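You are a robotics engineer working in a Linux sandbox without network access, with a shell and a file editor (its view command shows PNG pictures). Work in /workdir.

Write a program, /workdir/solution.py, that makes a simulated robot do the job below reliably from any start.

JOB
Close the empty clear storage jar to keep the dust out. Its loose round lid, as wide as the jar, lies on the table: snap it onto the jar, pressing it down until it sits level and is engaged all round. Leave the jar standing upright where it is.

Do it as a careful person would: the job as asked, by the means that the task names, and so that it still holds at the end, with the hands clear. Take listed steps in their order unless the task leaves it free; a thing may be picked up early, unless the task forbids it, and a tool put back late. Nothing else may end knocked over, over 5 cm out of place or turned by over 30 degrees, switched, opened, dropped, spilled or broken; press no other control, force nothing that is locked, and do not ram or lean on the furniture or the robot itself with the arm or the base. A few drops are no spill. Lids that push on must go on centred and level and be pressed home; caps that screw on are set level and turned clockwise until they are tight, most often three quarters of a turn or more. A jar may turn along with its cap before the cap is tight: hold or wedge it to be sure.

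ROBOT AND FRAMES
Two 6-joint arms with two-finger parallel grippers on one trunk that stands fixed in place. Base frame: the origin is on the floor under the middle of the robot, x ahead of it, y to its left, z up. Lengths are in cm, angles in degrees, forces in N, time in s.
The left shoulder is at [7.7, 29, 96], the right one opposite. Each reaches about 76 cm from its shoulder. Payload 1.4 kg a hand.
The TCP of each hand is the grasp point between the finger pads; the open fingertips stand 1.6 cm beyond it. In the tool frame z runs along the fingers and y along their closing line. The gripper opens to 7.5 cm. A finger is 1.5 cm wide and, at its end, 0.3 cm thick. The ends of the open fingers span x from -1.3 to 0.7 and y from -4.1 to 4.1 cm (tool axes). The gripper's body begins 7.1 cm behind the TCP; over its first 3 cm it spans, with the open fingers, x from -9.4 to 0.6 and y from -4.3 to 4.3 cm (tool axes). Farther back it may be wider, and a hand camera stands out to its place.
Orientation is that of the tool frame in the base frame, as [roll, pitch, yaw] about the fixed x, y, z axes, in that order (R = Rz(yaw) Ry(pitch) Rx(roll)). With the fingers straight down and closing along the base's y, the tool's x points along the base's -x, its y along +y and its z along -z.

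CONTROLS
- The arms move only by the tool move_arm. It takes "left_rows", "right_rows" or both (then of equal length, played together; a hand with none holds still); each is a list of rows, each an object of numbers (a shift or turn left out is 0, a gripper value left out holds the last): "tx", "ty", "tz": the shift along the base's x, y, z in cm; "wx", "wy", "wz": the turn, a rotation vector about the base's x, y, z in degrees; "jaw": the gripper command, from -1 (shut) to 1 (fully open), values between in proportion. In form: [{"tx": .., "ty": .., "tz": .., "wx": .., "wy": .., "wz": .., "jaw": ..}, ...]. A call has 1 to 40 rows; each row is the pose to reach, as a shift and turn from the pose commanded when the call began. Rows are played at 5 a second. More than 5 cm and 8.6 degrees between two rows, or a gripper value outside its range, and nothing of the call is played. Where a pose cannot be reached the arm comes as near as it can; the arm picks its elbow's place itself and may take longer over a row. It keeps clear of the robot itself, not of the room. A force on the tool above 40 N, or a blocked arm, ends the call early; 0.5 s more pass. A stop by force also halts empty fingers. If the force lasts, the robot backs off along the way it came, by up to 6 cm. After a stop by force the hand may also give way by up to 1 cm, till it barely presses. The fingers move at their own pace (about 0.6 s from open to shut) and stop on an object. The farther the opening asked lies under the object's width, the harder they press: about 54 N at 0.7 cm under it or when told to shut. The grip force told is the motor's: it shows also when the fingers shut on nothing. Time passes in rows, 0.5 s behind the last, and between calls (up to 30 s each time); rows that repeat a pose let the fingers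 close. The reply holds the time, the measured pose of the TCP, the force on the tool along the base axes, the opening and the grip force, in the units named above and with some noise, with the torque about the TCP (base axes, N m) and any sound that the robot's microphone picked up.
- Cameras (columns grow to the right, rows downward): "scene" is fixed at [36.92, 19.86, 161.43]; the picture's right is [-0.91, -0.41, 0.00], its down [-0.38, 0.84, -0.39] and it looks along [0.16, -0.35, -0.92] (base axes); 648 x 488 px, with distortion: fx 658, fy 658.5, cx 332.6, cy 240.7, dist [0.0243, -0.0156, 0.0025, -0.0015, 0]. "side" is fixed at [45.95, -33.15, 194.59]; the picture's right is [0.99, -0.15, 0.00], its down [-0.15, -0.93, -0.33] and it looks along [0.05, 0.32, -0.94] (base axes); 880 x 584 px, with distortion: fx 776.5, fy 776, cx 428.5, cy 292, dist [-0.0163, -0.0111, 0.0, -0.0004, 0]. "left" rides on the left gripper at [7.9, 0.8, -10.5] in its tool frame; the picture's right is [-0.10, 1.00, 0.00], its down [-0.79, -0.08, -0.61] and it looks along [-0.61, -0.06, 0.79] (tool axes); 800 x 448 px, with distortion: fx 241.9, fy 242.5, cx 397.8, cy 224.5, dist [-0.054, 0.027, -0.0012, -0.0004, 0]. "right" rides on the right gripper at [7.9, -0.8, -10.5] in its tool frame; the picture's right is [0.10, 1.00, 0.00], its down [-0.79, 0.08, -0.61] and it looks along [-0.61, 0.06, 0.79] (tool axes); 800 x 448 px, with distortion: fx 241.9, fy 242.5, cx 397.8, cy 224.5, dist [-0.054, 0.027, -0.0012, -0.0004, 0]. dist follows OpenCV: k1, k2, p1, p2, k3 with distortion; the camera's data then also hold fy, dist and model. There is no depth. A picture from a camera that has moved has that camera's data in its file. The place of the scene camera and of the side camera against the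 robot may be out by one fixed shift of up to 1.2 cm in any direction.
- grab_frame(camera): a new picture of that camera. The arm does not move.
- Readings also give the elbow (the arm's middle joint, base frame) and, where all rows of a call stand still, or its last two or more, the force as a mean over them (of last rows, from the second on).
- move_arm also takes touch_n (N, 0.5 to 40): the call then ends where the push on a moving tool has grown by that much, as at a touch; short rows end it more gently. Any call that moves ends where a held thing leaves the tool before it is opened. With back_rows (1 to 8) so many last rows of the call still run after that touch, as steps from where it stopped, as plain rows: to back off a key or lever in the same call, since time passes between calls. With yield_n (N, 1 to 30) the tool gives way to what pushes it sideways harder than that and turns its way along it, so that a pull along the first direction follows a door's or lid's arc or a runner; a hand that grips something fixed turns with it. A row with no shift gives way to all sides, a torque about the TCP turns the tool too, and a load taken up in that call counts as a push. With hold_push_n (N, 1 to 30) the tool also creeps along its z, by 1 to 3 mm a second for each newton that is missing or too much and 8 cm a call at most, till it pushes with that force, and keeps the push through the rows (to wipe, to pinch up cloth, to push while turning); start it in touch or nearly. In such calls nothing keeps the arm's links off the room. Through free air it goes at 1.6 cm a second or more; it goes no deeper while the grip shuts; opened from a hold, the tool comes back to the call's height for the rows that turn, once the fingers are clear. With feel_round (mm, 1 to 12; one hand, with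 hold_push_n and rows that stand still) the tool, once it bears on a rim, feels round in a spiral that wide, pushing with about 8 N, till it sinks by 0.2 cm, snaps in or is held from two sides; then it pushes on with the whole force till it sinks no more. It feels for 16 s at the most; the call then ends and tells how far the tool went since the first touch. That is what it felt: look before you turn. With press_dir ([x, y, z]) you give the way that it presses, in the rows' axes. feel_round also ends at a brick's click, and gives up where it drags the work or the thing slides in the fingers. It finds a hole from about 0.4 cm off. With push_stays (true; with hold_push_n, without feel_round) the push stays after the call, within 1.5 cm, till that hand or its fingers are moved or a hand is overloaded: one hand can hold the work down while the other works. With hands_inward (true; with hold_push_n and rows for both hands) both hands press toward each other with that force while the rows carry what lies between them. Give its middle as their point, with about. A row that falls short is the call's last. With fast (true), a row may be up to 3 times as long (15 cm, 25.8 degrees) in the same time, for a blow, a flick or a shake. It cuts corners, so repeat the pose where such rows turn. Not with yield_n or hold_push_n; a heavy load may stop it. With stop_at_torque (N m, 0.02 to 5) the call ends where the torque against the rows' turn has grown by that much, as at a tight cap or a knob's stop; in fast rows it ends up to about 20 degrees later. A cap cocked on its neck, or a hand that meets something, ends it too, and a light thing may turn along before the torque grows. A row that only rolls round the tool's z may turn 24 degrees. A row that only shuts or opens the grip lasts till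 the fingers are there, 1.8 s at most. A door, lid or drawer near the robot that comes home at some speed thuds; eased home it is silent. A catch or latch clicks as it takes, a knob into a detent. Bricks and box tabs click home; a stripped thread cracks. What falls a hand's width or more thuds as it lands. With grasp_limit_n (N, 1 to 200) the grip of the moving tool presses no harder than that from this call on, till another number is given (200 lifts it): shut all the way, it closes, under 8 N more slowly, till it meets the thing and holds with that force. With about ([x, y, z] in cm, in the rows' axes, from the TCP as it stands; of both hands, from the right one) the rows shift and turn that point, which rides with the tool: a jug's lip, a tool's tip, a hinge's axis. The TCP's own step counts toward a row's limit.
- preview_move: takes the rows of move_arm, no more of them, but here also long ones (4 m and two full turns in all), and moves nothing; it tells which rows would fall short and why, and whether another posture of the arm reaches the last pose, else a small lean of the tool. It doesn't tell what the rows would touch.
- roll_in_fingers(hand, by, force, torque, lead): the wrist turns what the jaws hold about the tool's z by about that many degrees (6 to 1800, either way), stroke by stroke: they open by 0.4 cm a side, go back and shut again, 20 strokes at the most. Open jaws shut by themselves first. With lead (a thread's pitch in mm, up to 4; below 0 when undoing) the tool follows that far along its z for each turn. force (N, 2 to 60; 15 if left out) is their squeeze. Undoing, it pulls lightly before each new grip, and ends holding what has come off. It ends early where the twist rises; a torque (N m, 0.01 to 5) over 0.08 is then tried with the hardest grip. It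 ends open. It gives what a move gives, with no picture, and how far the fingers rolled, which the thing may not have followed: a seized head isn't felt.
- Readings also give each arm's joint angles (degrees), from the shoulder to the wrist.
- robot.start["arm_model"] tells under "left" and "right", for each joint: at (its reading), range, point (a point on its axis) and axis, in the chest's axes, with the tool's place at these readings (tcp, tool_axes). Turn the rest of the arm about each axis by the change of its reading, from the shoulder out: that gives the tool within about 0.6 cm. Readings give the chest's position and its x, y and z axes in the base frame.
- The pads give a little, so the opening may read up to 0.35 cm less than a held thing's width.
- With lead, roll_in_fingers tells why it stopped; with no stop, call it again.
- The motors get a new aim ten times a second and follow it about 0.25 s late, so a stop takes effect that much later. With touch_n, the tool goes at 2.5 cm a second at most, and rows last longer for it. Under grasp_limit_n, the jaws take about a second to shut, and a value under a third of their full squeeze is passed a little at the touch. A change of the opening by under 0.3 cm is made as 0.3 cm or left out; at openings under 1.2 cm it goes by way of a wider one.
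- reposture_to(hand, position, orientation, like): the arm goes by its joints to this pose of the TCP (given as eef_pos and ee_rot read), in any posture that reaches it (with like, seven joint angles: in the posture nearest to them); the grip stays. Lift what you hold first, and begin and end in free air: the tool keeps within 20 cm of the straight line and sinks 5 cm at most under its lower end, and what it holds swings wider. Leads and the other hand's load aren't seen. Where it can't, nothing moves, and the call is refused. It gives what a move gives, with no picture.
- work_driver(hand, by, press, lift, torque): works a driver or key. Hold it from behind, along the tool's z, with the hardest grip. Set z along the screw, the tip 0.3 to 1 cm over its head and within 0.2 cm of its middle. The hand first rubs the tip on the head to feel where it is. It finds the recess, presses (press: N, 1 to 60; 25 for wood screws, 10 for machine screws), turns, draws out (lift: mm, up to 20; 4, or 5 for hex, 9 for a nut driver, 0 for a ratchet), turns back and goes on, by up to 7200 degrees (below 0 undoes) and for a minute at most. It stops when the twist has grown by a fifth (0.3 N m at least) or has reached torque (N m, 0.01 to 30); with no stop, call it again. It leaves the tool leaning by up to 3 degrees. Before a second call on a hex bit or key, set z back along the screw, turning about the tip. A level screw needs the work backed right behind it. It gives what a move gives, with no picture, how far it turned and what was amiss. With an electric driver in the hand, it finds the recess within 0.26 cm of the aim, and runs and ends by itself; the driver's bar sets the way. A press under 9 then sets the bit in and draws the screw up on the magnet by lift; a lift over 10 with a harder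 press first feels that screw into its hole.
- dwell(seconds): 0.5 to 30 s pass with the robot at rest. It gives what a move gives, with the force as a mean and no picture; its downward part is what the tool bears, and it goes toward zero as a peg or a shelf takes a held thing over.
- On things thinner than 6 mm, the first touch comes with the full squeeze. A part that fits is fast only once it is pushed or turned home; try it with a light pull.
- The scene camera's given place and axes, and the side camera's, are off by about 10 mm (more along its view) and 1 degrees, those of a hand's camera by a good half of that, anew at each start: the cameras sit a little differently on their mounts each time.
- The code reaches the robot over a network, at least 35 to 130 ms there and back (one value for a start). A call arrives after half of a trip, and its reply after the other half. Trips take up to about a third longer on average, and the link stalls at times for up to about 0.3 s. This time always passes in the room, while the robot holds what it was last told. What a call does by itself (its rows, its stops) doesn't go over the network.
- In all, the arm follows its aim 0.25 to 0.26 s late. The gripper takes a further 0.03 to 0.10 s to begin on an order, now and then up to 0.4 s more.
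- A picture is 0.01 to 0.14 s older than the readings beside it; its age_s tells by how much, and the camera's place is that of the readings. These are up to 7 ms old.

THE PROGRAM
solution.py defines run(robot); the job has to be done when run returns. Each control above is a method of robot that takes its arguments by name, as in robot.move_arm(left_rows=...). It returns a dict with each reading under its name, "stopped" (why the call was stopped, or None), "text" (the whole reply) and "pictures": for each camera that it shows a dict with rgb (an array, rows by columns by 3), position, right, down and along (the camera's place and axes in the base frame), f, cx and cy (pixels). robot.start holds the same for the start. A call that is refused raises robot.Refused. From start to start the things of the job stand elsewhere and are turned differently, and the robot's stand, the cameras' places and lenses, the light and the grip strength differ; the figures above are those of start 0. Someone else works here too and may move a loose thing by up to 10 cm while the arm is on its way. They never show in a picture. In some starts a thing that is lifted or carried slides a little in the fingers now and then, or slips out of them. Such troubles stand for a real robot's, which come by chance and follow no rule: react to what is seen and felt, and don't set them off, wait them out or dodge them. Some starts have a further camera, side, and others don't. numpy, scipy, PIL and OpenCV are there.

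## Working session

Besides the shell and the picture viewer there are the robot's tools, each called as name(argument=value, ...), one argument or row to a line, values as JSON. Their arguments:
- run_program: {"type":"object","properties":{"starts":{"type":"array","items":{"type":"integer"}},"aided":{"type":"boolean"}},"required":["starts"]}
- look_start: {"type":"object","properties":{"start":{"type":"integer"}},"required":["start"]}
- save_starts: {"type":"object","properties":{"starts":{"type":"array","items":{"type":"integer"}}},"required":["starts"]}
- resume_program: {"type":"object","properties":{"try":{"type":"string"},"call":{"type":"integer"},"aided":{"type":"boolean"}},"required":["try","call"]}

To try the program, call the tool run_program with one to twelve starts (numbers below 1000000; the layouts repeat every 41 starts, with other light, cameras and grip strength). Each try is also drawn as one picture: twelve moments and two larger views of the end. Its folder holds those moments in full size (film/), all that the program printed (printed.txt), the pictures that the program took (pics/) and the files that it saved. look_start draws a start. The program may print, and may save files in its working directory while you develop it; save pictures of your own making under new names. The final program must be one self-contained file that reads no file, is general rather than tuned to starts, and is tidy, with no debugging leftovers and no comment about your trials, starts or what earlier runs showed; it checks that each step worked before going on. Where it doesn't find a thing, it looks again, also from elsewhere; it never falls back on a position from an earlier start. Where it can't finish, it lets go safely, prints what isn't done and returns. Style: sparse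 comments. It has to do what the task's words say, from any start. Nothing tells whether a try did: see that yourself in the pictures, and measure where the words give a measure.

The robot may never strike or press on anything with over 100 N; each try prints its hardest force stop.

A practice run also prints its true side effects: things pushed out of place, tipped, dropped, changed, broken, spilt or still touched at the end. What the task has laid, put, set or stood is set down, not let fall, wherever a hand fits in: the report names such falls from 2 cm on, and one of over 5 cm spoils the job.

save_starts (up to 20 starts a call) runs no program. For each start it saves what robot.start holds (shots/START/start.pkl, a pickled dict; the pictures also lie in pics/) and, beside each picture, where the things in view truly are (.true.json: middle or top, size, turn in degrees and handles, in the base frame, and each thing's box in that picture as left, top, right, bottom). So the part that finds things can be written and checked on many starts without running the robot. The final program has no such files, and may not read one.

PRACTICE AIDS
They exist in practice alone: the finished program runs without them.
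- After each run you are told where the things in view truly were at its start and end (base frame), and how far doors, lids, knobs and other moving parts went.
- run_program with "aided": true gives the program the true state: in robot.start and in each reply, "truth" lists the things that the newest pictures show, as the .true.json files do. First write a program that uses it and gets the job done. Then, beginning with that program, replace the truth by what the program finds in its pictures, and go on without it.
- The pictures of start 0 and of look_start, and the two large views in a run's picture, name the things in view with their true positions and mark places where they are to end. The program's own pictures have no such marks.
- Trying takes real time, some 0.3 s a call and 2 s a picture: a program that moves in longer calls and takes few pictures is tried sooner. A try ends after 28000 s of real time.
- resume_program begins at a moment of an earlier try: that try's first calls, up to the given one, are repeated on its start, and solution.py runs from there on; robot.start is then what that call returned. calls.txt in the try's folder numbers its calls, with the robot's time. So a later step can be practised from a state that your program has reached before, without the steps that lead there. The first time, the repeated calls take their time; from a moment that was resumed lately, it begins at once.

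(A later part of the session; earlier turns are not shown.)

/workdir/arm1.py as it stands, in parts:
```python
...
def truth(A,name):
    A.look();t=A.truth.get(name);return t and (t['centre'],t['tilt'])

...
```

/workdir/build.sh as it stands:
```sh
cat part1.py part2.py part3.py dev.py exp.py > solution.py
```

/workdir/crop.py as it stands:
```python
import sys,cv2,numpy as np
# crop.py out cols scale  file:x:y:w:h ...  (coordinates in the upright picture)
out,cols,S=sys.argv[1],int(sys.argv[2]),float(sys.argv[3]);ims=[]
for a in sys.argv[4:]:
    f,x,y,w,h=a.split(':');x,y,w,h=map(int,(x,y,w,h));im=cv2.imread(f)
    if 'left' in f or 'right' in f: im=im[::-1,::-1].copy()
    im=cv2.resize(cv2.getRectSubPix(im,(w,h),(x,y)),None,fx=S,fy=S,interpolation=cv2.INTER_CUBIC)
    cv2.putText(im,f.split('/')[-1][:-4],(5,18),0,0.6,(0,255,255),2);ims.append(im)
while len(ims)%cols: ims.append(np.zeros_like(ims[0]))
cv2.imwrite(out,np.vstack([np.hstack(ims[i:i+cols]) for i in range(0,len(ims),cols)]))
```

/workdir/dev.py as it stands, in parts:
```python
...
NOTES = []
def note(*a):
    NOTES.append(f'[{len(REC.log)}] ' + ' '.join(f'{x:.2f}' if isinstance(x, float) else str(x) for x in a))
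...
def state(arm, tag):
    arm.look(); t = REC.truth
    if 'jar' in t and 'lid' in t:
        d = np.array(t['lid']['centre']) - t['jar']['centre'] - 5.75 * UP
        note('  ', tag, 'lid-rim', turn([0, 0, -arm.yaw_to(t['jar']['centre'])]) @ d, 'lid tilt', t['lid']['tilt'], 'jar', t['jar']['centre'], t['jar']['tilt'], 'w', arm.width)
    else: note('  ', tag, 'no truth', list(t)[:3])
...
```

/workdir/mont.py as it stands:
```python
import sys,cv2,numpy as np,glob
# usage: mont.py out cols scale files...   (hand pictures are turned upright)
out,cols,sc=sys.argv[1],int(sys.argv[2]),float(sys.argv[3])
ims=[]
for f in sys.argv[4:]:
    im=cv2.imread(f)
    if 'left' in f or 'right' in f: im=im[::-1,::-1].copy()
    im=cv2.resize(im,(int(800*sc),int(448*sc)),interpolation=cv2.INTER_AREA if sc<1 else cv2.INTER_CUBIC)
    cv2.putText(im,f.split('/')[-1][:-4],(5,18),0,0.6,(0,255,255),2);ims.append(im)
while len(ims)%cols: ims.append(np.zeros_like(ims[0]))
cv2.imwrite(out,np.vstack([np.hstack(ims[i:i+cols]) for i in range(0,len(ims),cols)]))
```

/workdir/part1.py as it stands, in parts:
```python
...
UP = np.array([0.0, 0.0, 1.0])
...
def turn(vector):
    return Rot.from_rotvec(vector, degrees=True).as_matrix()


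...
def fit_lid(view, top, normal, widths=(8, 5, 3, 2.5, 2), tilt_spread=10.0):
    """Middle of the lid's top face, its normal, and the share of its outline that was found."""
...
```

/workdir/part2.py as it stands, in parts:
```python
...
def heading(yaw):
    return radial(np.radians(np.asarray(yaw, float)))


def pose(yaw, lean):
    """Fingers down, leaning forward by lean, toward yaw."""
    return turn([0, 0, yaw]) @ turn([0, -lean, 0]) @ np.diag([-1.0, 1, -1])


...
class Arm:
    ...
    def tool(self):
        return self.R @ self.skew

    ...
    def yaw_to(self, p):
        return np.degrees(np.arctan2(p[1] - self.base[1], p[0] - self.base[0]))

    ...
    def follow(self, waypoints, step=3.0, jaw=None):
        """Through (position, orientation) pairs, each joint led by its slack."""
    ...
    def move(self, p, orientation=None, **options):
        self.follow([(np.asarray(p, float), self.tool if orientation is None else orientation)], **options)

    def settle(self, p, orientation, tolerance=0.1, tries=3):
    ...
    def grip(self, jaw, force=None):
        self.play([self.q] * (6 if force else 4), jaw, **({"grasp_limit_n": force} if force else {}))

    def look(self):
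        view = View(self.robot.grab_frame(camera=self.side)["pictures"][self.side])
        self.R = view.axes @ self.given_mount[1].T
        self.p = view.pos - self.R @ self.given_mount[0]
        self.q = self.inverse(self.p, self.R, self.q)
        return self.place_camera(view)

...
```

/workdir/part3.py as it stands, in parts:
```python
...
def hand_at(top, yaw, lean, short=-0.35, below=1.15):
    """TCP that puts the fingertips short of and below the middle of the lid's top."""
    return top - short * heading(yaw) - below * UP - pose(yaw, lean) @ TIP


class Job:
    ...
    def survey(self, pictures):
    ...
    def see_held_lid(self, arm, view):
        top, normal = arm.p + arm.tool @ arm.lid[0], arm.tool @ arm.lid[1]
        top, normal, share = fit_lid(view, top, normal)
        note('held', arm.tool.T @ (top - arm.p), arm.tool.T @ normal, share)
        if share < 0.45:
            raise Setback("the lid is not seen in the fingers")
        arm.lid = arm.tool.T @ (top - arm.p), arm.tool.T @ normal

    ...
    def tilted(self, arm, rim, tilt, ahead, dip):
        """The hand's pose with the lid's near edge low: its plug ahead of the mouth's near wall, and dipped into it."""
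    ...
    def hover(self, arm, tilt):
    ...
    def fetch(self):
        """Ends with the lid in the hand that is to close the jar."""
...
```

run_program(
  starts=[22,3,1,33],
  aided=true,
)

```text
start 22: the program ran to its end; ended at 6 s after 3 calls; force stops 0; side effects: none; picture: runs/017_start22/film.png
truly, at the start (base frame, cm): glass storage jar middle [60.1, -0.3, 79.7], turned -143.0 degrees; lid middle [64.0, -10.0, 74.9], turned -90.0 degrees
truly, at the end (base frame, cm): glass storage jar middle [60.1, -0.3, 79.7], turned -143.0 degrees; lid middle [64.0, -10.0, 74.9], turned -90.0 degrees; solder reel middle [85.3, -20.7, 75.5], turned -90.0 degrees; circuit board middle [87.5, -8.5, 74.8], turned -86.0 degrees
y", line 826, in main
    arm = J.fetch()
  File "solution.py", line 759, in fetch
    self.pick(arm, self.carry_lean(arm))
    ~~~~~~~~~^^^^^^^^^^^^^^^^^^^^^^^^^^^
  File "solution.py", line 664, in pick
    raise Setback("there is no way to the lid")
<run_path>.Setback: there is no way to the lid

start 3: the program ran to its end; ended at 26 s after 19 calls; force stops 0; side effects: jar/cap is still touched; picture: runs/017_start3/film.png
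truly, at the start (base frame, cm): glass storage jar middle [58.0, 17.5, 79.7], turned 5.0 degrees; lid middle [64.0, -5.0, 74.9], turned -90.0 degrees
truly, at the end (base frame, cm): glass storage jar middle [58.0, 17.5, 79.7], turned 5.0 degrees; lid middle [57.0, 17.4, 89.2], turned -70.0 degrees; turret board middle [88.0, 7.5, 74.9], turned -96.0 degrees; circuit board middle [87.5, -3.5, 74.8], turned -86.0 degrees
truly, parts that move: temperature dial turns from 0 (shut) to 270 (open) degrees: 0 at the start, 0 to 0 on the way, 0 at the end
 ~~~~^^^^^
  File "solution.py", line 827, in main
    rim = J.hover(arm, 16)
  File "solution.py", line 745, in hover
    rim = self.see_jar(arm, view, reach, spread)
  File "solution.py", line 718, in see_jar
    raise Setback("the jar is not in sight")
<run_path>.Setback: the jar is not in sight

start 1: the program ran to its end; ended at 57 s after 42 calls; force stops 0; side effects: jar/cap is still touched; picture: runs/017_start1/film.png
truly, at the start (base frame, cm): glass storage jar middle [67.9, 15.3, 79.7], turned -64.0 degrees; lid middle [64.0, -10.0, 74.9], turned -90.0 degrees
truly, at the end (base frame, cm): glass storage jar middle [67.9, 15.3, 79.7], turned -64.0 degrees; lid middle [68.6, 15.5, 89.2], turned -65.0 degrees; turret board middle [88.0, 2.5, 74.9], turned -96.0 degrees; circuit board middle [87.5, -8.5, 74.8], turned -86.0 degrees; orange-white-red resistor middle [90.7, 37.7, 74.2], turned -62.0 degrees; brown-black-brown resistor middle [91.6, 38.3, 74.2], turned -60.0 degrees; brown-red-red resistor middle [92.5, 38.5, 74.2], turned -60.0 degrees; red-red-brown resistor middle [93.4, 38.8, 74.2], turned -62.0 degrees; small electrolytic capacitor middle [95.8, 37.6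, 74.3], turned -55.0 degrees; small electrolytic capacitor middle [96.6, 38.6, 74.3], turned -56.0 degrees; volume shaft middle [95.7, 40.8, 75.2], turned to 0.0 degrees (shut 0.0, open 300.0); small snap bushing middle [90.1, 45.7, 74.3], turned -90.0 degrees; yellow-violet-red power resistor middle [94.5, -11.0, 74.8], turned -90.0 degrees; small snap bushing middle [91.6, 44.7, 74.3], turned -90.0 degrees; brown-black-orange power resistor middle [96.1, -11.0, 74.8], turned -88.0 degrees; large snap bushing middle [93.6, 45.6, 74.3], turned -90.0 degrees
truly, parts that move: temperature dial turns from 0 (shut) to 270 (open) degrees: 0 at the start, 0 to 0 on the way, 0 at the end; volume shaft turns from 0 (shut) to 300 (open) degrees: 0 at the start, 0 to 0 on the way, 0 at the end
[42] hover done

start 33: the program ran to its end; ended at 52 s after 36 calls; force stops 0; side effects: jar/cap is still touched; picture: runs/017_start33/film.png
truly, at the start (base frame, cm): glass storage jar middle [75.1, 6.1, 79.7], turned 22.0 degrees; lid middle [64.0, -10.0, 74.9], turned -90.0 degrees
truly, at the end (base frame, cm): glass storage jar middle [75.1, 6.1, 79.7], turned 22.0 degrees; lid middle [75.4, 6.7, 90.0], turned -72.0 degrees; turret board middle [88.0, 2.5, 74.9], turned -96.0 degrees; circuit board middle [87.5, -8.5, 74.8], turned -86.0 degrees; yellow-violet-red power resistor middle [94.5, -11.0, 74.8], turned -90.0 degrees; brown-black-orange power resistor middle [96.1, -11.0, 74.8], turned -88.0 degrees; solder reel middle [85.3, -20.7, 75.5], turned -90.0 degrees; axial capacitor middle [98.7, -12.5, 74.9], turned -90.0 degrees; parts tray middle [98.5, -13.0, 74.9], turned -90.0 degrees; glass fuse middle [94.2, -17.8, 74.7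], turned -90.0 degrees; meter range dial middle [108.3, 2.5, 79.1], turned to 0.0 degrees (shut 0.0, open 180.0); glass fuse middle [96.0, -17.8, 74.7], turned -90.0 degrees; axial capacitor middle [101.3, -12.5, 74.9], turned -90.0 degrees; component meter middle [108.5, 2.5, 76.6], turned -90.0 degrees; orange-white-red resistor middle [90.7, 37.7, 74.2], turned -62.0 degrees; brown-black-brown resistor middle [91.6, 38.3, 74.2], turned -60.0 degrees
truly, parts that move: temperature dial turns from 0 (shut) to 270 (open) degrees: 0 at the start, 0 to 0 on the way, 0 at the end; meter range dial turns from 0 (shut) to 180 (open) degrees: 0 at the start, 0 to 0 on the way, 0 at the end
 ~~~~^^^^^
  File "solution.py", line 827, in main
    rim = J.hover(arm, 16)
  File "solution.py", line 745, in hover
    rim = self.see_jar(arm, view, reach, spread)
  File "solution.py", line 718, in see_jar
    raise Setback("the jar is not in sight")
<run_path>.Setback: the jar is not in sight
```

```bash
cd /workdir; for s in 22 3 1 33; do echo == $s; grep -v '^ *File\|^    ' runs/017_start$s/notes.txt | cut -c1-190; done; python3 mont.py m.png 3 0.7 $(ls runs/017_start3/pics/*left.png | tail -3) $(ls runs/017_start1/pics/*left.png | tail -3) $(ls runs/017_start33/pics/*left.png | tail -3)
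```

```text
== 22
[0] survey [ 65.28 -10.32  75.78] [61.2 -0.7 74. ]
[0] routes [(0, 'right', None)]
[3] calibrate right [-0.71  0.16 -0.55  0.25 -0.32 -0.59] 2.22
[3] see_lid right [64.78 -9.3  75.08] [-0.01 -0.02  1.  ] 0.94
[3] Traceback (most recent call last):
<run_path>.Setback: there is no way to the lid

== 3
[0] survey [63.22 -5.23 75.78] [57.1  17.55 74.  ]
[0] routes [(np.float64(11.0), 'right', None), (0, 'left', None)]
[3] calibrate left [-0.76  0.03  0.21  0.17 -0.19 -0.38] 1.77
[3] see_lid left [64.3  -6.3  75.34] [0.   0.03 1.  ] 0.96
[5] see_lid left [64.56 -4.98 75.98] [-0.01 -0.02  1.  ] 0.98
[7] see_lid left [64.54 -5.06 76.07] [-0.01  0.01  1.  ] 0.88
[9] see_lid left [64.51 -5.05 76.07] [-0.  0.  1.] 0.85
[12] at grasp [ 0.14 -0.05  0.34] lean 49.50 skew [-1.1   1.57  0.06]
[13] width 6.82
[15] held [ 0.51 -0.05  0.56] [-0.74  0.   -0.67] 0.75
[17] held [ 0.49 -0.05  0.55] [-0.75 -0.   -0.66] 0.70
[17] see_jar [57.6  17.55 74.29] 0.65 [58.87 17.19 84.93] [ 0.42 -0.31] 8.28
[17]    check err(along,side,up) [-0.59  0.19  0.49] tilt 0.26 1 lean 48.81
[19] held [ 0.45 -0.08  0.58] [-0.76 -0.   -0.66] 0.53
[19] see_jar [60.96 17.52 73.53] 0.17 [60.88 17.48 85.15] [-0.96 -0.76] 0.69
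[19] Traceback (most recent call last):
<run_path>.Setback: the jar is not in sight

== 1
[0] survey [ 63.35 -10.34  75.78] [67.25 15.25 74.  ]
[0] routes [(inf, 'right', None), (4, 'right', (array([59.35, -6.  , 75.78]), 36))]
[3] calibrate right [ 0.4   0.11 -0.62  0.25  0.01 -0.53] 1.85
[3] see_lid right [65.79 -9.11 76.26] [-0.05 -0.07  1.  ] 0.94
[5] see_lid right [64.52 -9.79 76.37] [ 0.01 -0.    1.  ] 0.97
[7] see_lid right [64.6  -9.68 76.41] [-0.01 -0.    1.  ] 0.91
[9] see_lid right [64.6  -9.68 76.44] [-0.  0.  1.] 0.93
[12] at grasp [-0.04 -0.02 -0.1 ] lean 36 skew [ 2.65  3.84 -1.15]
[13] width 6.87
[15] held [-0.04  0.01  0.29] [-0.58 -0.   -0.82] 0.92
[17] set down [-0.06  0.07  0.07]
[20] see_lid right [59.27 -5.91 76.31] [0. 0. 1.] 0.89
[23] calibrate left [-0.42 -0.16  1.05  0.11  0.07 -0.14] 2.32
[23] see_lid left [58.09 -4.9  72.98] [0.1 0.  1. ] 0.96
[25] see_lid left [59.37 -5.67 74.5 ] [0.02 0.02 1.  ] 0.97
[27] see_lid left [59.41 -5.69 74.58] [-0.01  0.01  1.  ] 0.83
[30] see_lid left [59.3  -5.81 74.59] [ 0. -0.  1.] 0.83
[33] at grasp [ 0.04  0.1  -0.04] lean 44.00 skew [-4.24 -4.5   2.17]
[34] width 6.87
[36] held [-0.01 -0.01  0.41] [-0.69 -0.   -0.72] 0.64
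[38] held [-0.02 -0.03  0.45] [-0.68 -0.01 -0.73] 0.67
[38] see_jar [68.05 16.25 72.81] 0.77 [69.51 15.97 83.25] [ 3.75 -1.2 ] 7.59
[38]    check err(along,side,up) [-1.53 -0.64  0.09] tilt 4.60 1 lean 47.83
[40] held [ 0.   -0.02  0.41] [-0.69 -0.   -0.72] 0.54
[40] see_jar [69.18 15.32 72.62] 0.28 [69.34 15.31 84.17] [-3.04  1.32] 4.60
[40]    check err(along,side,up) [-0.13  0.01 -0.08] tilt 11.38 11 lean 55.04
[42] held [-0.01 -0.01  0.42] [-0.69 -0.   -0.73] 0.53
[42] see_jar [69.63 15.04 72.59] 0.21 [68.99 15.21 83.98] [0.31 0.02] 3.22
[42]    check err(along,side,up) [-0.14  0.13 -0.07] tilt 17.16 16 lean 60.65
[42] hover done
== 33
[0] survey [65.12 -9.76 75.78] [76.25  6.35 74.  ]
[0] routes [(inf, 'right', None), (np.float64(30.0), 'right', (array([61.12, -8.  , 75.78]), 36))]
[3] calibrate right [-0.08  0.22  0.18  0.03  0.01 -0.19] 0.69
[3] see_lid right [ 64.59 -10.05  74.24] [0.01 0.01 1.  ] 0.89
[5] see_lid right [64.6  -9.87 75.17] [ 0.01 -0.    1.  ] 0.90
[7] see_lid right [64.72 -9.97 75.29] [-0.01 -0.    1.  ] 0.87
[9] see_lid right [64.72 -9.97 75.27] [-0.  0.  1.] 0.87
[10] at grasp [-0.06 -0.05 -0.03] lean 36 skew [-0.05 -0.55  0.01]
[11] width 6.86
[13] held [0.11 0.02 0.34] [-0.59 -0.   -0.81] 0.84
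[15] set down [0.05 0.02 0.04]
[18] see_lid right [61.18 -7.95 75.2 ] [ 0. -0.  1.] 0.89
[21] calibrate left [-0.4   0.26  0.3  -0.32 -0.07  0.32] 1.40
[21] see_lid left [ 61.79 -10.3   77.02] [-0.06  0.06  1.  ] 0.90
[23] see_lid left [60.35 -9.48 77.21] [0.01 0.   1.  ] 0.94
[25] see_lid left [60.36 -9.64 77.28] [-0.01  0.    1.  ] 0.82
[27] see_lid left [60.38 -9.65 77.31] [-0.  0.  1.] 0.79
[29] at grasp [-0.04 -0.02  0.03] lean 47.00 skew [-1.29  4.83  0.76]
[30] width 6.86
[32] held [ 0.09 -0.03  0.42] [-0.72  0.01 -0.69] 0.67
[34] held [ 0.1  -0.07  0.39] [-0.72  0.   -0.69] 0.68
[34] see_jar [76.15  5.65 75.52] 0.49 [76.59  5.3  87.17] [ 3.33 -1.43] 6.67
[34]    check err(along,side,up) [-1.8  -0.16 -1.01] tilt 3.81 0 lean 50.24
[36] held [ 0.09 -0.05  0.34] [-0.74  0.   -0.68] 0.62
[36] see_jar [77.25  5.02 76.39] 0.00 [78.2   4.59 88.02] [-1.68  1.41] 1.84
[36] Traceback (most recent call last):
<run_path>.Setback: the jar is not in sight
```

View /workdir/m.png

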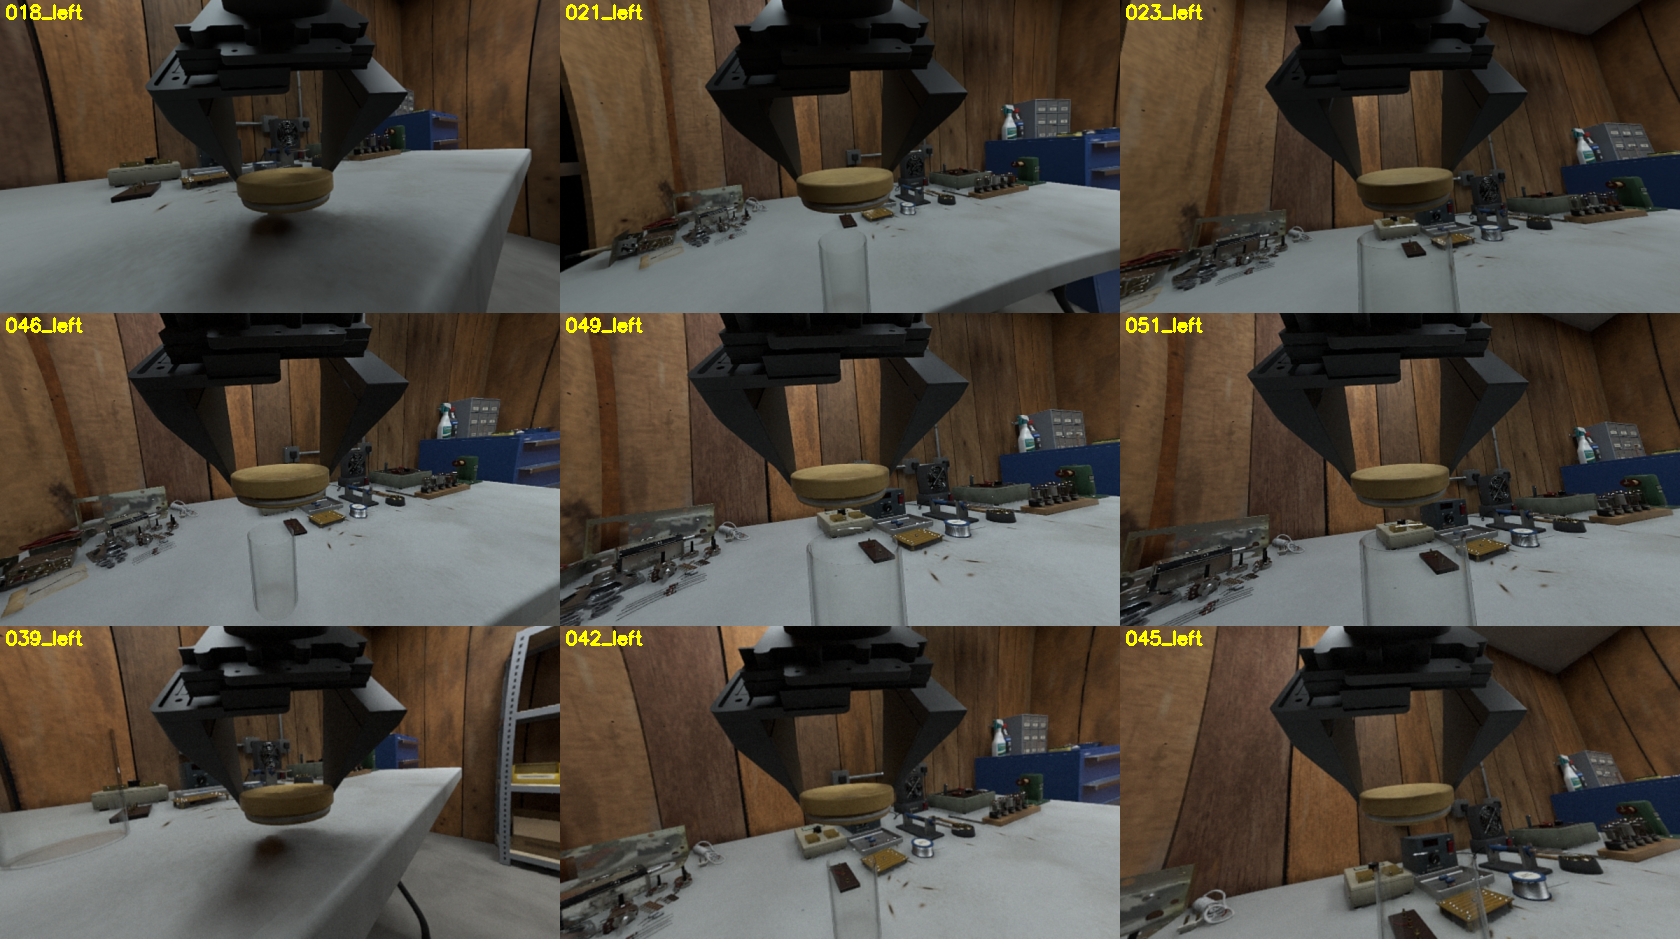

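```bash
cd /workdir; python3 crop.py m.png 2 3.5 runs/017_start33/pics/045_left.png:440:335:220:225 runs/017_start33/pics/042_left.png:415:335:220:225 runs/017_start1/pics/051_left.png:415:335:220:225 runs/017_start1/pics/046_left.png:400:335:220:225
```

```text
(no output)
```

View /workdir/m.png

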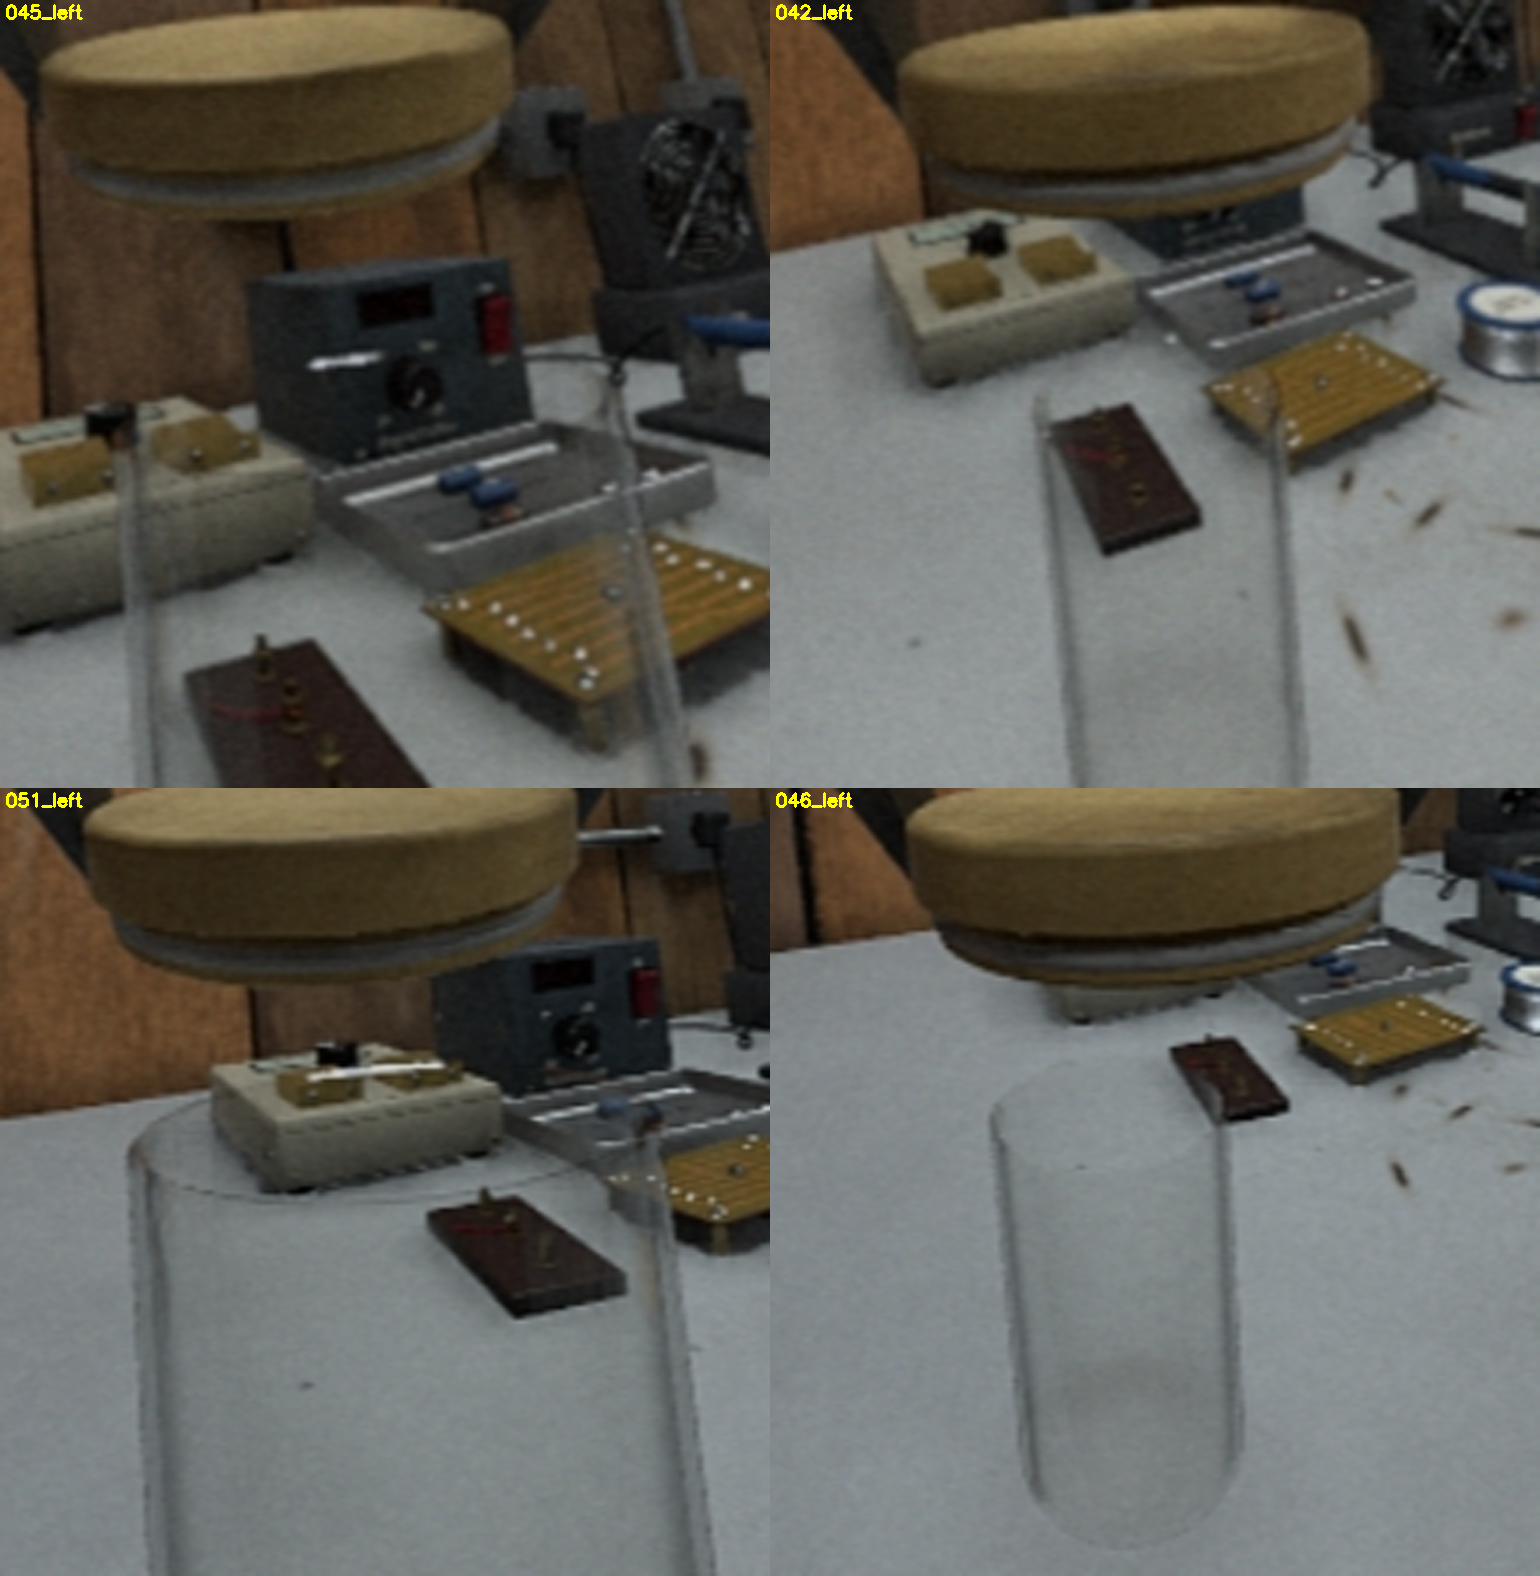

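```bash
cd /workdir; cat >> dev.py <<'E'
def true_rim(J, arm):
    v = arm.look(); J.see_held_lid(arm, v); t = REC.truth
    return arm.p + arm.tool @ (arm.lid[0] - 0.89 * arm.lid[1]) - (np.array(t['lid']['centre']) - t['jar']['centre'] - 5.75 * UP)
E
cat > exp.py <<'E'
RESUME = ('017_start1', 42)
def trial(J, arm, rim, tilt, strokes, side=0., level=False):
    y = arm.yaw_to(rim); off = side * heading(y + 90)
    for k in range(2):
        p, R, t = J.tilted(arm, rim + off, tilt, strokes[0][0], -0.6)
        if k == 0: arm.move(p, R, step=1)
        arm.settle(p, R); rim = true_rim(J, arm)
    state(arm, f'start tilt {t}')
    for ahead, dip, *tl in strokes:
        p, R, t = J.tilted(arm, rim + off, tl[0] if tl else tilt, ahead, dip)
        arm.move(p, R, step=0.4); state(arm, f'ahead {ahead} dip {dip} t {t} miss {arm.p - p}')
    arm.grip(1); state(arm, 'open')
    arm.move(arm.p + 3 * UP - 2 * heading(y), step=1); state(arm, 'clear')
def main(robot):
    J = Job(robot); J.survey(robot.start['pictures'])
    arm = J.fetch()
    rim = J.hover(arm, 16); NOTES.clear()
    rim = true_rim(J, arm)
    trial(J, arm, rim, 18, [(0.7, 0.35), (-0.1, 0.4), (-0.1, 0.9)])
    print('\n'.join(n for n in NOTES if 'held' not in n))
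E
sh build.sh
```

```text
(no output)
```

resume_program(
  try="017_start1",
  call=42,
  aided=true,
)

```text
start 1: the program ran to its end; ended at 76 s after 18 calls; force stops 0; side effects: none; picture: runs/018_start1/film.png
truly, at the start (base frame, cm): glass storage jar middle [67.9, 15.3, 79.7], turned -64.0 degrees; lid middle [64.0, -10.0, 74.9], turned -90.0 degrees
truly, at the end (base frame, cm): glass storage jar middle [67.9, 15.3, 79.7], turned -64.0 degrees; lid middle [67.7, 15.4, 85.8], turned -64.0 degrees; turret board middle [88.0, 2.5, 74.9], turned -96.0 degrees; circuit board middle [87.5, -8.5, 74.8], turned -86.0 degrees; orange-white-red resistor middle [90.7, 37.7, 74.2], turned -62.0 degrees; brown-black-brown resistor middle [91.6, 38.3, 74.2], turned -60.0 degrees; brown-red-red resistor middle [92.5, 38.5, 74.2], turned -60.0 degrees; red-red-brown resistor middle [93.4, 38.8, 74.2], turned -62.0 degrees; small electrolytic capacitor middle [95.8, 37.6, 74.3], turned -55.0 degrees; small electrolytic capacitor middle [96.6, 38.6, 74.3], turned -56.0 degrees; small snap bushing middle [90.1, 45.7, 74.3], turned -90.0 degrees; volume shaft middle [95.7, 40.8, 75.2], turned to 0.0 degrees (shut 0.0, open 300.0); small snap bushing middle [91.6, 44.7, 74.3], turned -90.0 degrees; yellow-violet-red power resistor middle [94.5, -11.0, 74.8], turned -90.0 degrees; brown-black-orange power resistor middle [96.1, -11.0, 74.8], turned -88.0 degrees; large snap bushing middle [91.6, 47.3, 74.3], turned -90.0 degrees
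truly, parts that move: temperature dial turns from 0 (shut) to 270 (open) degrees: 0 at the start, 0 to 0 on the way, 0 at the end; volume shaft turns from 0 (shut) to 300 (open) degrees: 0 at the start, 0 to 0 on the way, 0 at the end
[50]    start tilt 18.0 lid-rim [0.29 0.07 2.45] lid tilt 17 jar [67.9, 15.3, 79.7] 0 w 6.87
[52]    ahead 0.7 dip 0.35 t 18.0 miss [-0.06  0.09 -0.2 ] lid-rim [0.19 0.05 1.35] lid tilt 17 jar [67.9, 15.3, 79.7] 0 w 6.87
[54]    ahead -0.1 dip 0.4 t 18.0 miss [ 0.02  0.06 -0.32] lid-rim [-0.51 -0.02  1.25] lid tilt 17 jar [67.9, 15.3, 79.7] 0 w 6.87
[56]    ahead -0.1 dip 0.9 t 18.0 miss [0.05 0.07 0.18] lid-rim [-0.41  0.    1.25] lid tilt 17 jar [67.9, 15.3, 79.7] 0 w 6.87
[58]    open lid-rim [-0.22  0.05  0.35] lid tilt 0 jar [67.9, 15.3, 79.7] 0 w 7.51
[60]    clear lid-rim [-0.22  0.05  0.35] lid tilt 0 jar [67.9, 15.3, 79.7] 0 w 7.51
[60]    clear lid-rim [-0.22  0.05  0.35] lid tilt 0 jar [67.9, 15.3, 79.7] 0 w 7.51
```

```bash
cd /workdir; cat > exp.py <<'E'
RESUME = ('017_start1', 42)
def brief(arm):
    arm.look(); t = REC.truth
    d = turn([0, 0, -arm.yaw_to(t['jar']['centre'])]) @ (np.array(t['lid']['centre']) - t['jar']['centre'] - 5.75 * UP)
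    return f"{d} t{t['lid']['tilt']} j{t['jar']['tilt']}"
def trial(J, arm, rim, tilt, strokes, side=0.):
    y = arm.yaw_to(rim); off = side * heading(y + 90)
    for k in range(2):
        p, R, t = J.tilted(arm, rim + off, tilt, strokes[0][0], -0.6)
        if k == 0: arm.move(p, R, step=1)
        arm.settle(p, R); rim = true_rim(J, arm)
    way = [J.tilted(arm, rim + off, tilt, ahead, dip)[:2] for ahead, dip in strokes]
    arm.follow(way, step=0.3); a = brief(arm)
    arm.grip(1); b = brief(arm)
    note('T', t, 'side', side, strokes, '| held', a, '| open', b, REC.truth['jar']['centre'][:2])
    return rim
def regrasp(J, arm, rim, lean):
    y = arm.yaw_to(rim)
    p = hand_at(rim + 1.2 * UP, y, lean, below=0.75) + 2.2 * UP
    arm.move(arm.p + 1.5 * UP - 0.6 * heading(y), step=1); arm.move(p, pose(y, lean), step=1)
    top, n, sh = fit_lid(arm.look(), rim + 1.2 * UP, UP, widths=(12, 8, 5, 3, 2.5, 2))
    p = hand_at(top, y, lean, below=0.75)
    arm.move(p, pose(y, lean), step=.6); arm.settle(p, pose(y, lean), .15, 2)
    arm.grip(-1, 25); arm.lid = arm.tool.T @ (top - arm.p), arm.tool.T @ n
    arm.move(arm.p + 2.5 * UP - .5 * heading(y), step=.6)
    return true_rim(J, arm)
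def main(robot):
    J = Job(robot); J.survey(robot.start['pictures'])
    arm = J.fetch()
    rim = J.hover(arm, 16); NOTES.clear()
    rim = true_rim(J, arm)
    try:
      for tilt, strokes, side in [(18, [(0.2, 1.0)], 0), (18, [(0.5, 1.0)], 0), (18, [(0.8, 1.0)], 0), (18, [(0.2, 1.0)], 0.3), (18, [(0.2, 1.0)], -0.45), (18, [(0.0, 1.0)], 0),
            (18, [(0.8, 1.0), (0, 1.0)], 0), (10, [(0.3, 1.0)], 0.25), (10, [(0.5, 1.0)], 0), (0, [(0.3, 0.6)], 0), (0, [(0., 0.6)], 0.3)]:
        rim = trial(J, arm, rim, tilt, strokes, side)
        rim = regrasp(J, arm, rim, 45)
        if REC.truth['jar']['centre'][2] > 80: note('T lifted'); break
    finally: print('\n'.join(n for n in NOTES if '] T' in n or 'HEARD' in n))
E
sh build.sh
```

```text
(no output)
```

resume_program(
  try="017_start1",
  call=42,
  aided=true,
)

```text
start 1: the program ran to its end; ended at 87 s after 23 calls; force stops 0; side effects: jar/cap is still touched; picture: runs/019_start1/film.png
truly, at the start (base frame, cm): glass storage jar middle [67.9, 15.3, 79.7], turned -64.0 degrees; lid middle [64.0, -10.0, 74.9], turned -90.0 degrees
truly, at the end (base frame, cm): glass storage jar middle [68.1, 15.1, 79.7], turned -64.0 degrees; lid middle [67.5, 15.2, 88.0], turned -67.0 degrees; turret board middle [88.0, 2.5, 74.9], turned -96.0 degrees; circuit board middle [87.5, -8.5, 74.8], turned -86.0 degrees; orange-white-red resistor middle [90.7, 37.7, 74.2], turned -62.0 degrees; brown-black-brown resistor middle [91.6, 38.3, 74.2], turned -60.0 degrees; brown-red-red resistor middle [92.5, 38.5, 74.2], turned -60.0 degrees; red-red-brown resistor middle [93.4, 38.8, 74.2], turned -62.0 degrees; small electrolytic capacitor middle [95.8, 37.6, 74.3], turned -55.0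 degrees; small electrolytic capacitor middle [96.6, 38.6, 74.3], turned -56.0 degrees; volume shaft middle [95.7, 40.8, 75.2], turned to 0.0 degrees (shut 0.0, open 300.0); small snap bushing middle [90.1, 45.7, 74.3], turned -90.0 degrees; yellow-violet-red power resistor middle [94.5, -11.0, 74.8], turned -90.0 degrees; small snap bushing middle [91.6, 44.7, 74.3], turned -90.0 degrees; brown-black-orange power resistor middle [96.1, -11.0, 74.8], turned -88.0 degrees; solder reel middle [85.3, -20.7, 75.5], turned -90.0 degrees
truly, parts that move: volume shaft turns from 0 (shut) to 300 (open) degrees: 0 at the start, 0 to 0 on the way, 0 at the end
[56] T 18.00 side 0 [(0.2, 1.0)] | held [-0.29 -0.07  1.25] t17 j0 | open [0.   0.   0.35] t0 j0 [68.1, 15.2]
le "solution.py", line 824, in true_rim
    v = arm.look(); J.see_held_lid(arm, v); t = REC.truth
                    ~~~~~~~~~~~~~~^^^^^^^^
  File "solution.py", line 690, in see_held_lid
    raise Setback("the lid is not seen in the fingers")
<run_path>.Setback: the lid is not seen in the fingers
```

```bash
cd /workdir; cut -c1-150 runs/019_start1/notes.txt | head -8; python3 mont.py m.png 2 0.9 $(ls runs/019_start1/pics/*left.png | tail -4)
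```

```text
[43] held [ 0.01 -0.01  0.4 ] [-0.69 -0.   -0.72] 0.53
[48] held [ 0.05 -0.    0.37] [-0.68  0.   -0.73] 0.48
[52] held [ 0.01 -0.02  0.4 ] [-0.69 -0.   -0.72] 0.49
[56] T 18.00 side 0 [(0.2, 1.0)] | held [-0.29 -0.07  1.25] t17 j0 | open [0.   0.   0.35] t0 j0 [68.1, 15.2]
[65] held [-0.32 -0.02  1.51] [-0.64  0.01 -0.77] 0.43
[65] Traceback (most recent call last):
  File "solution.py", line 819, in run
    try: main(REC)
```

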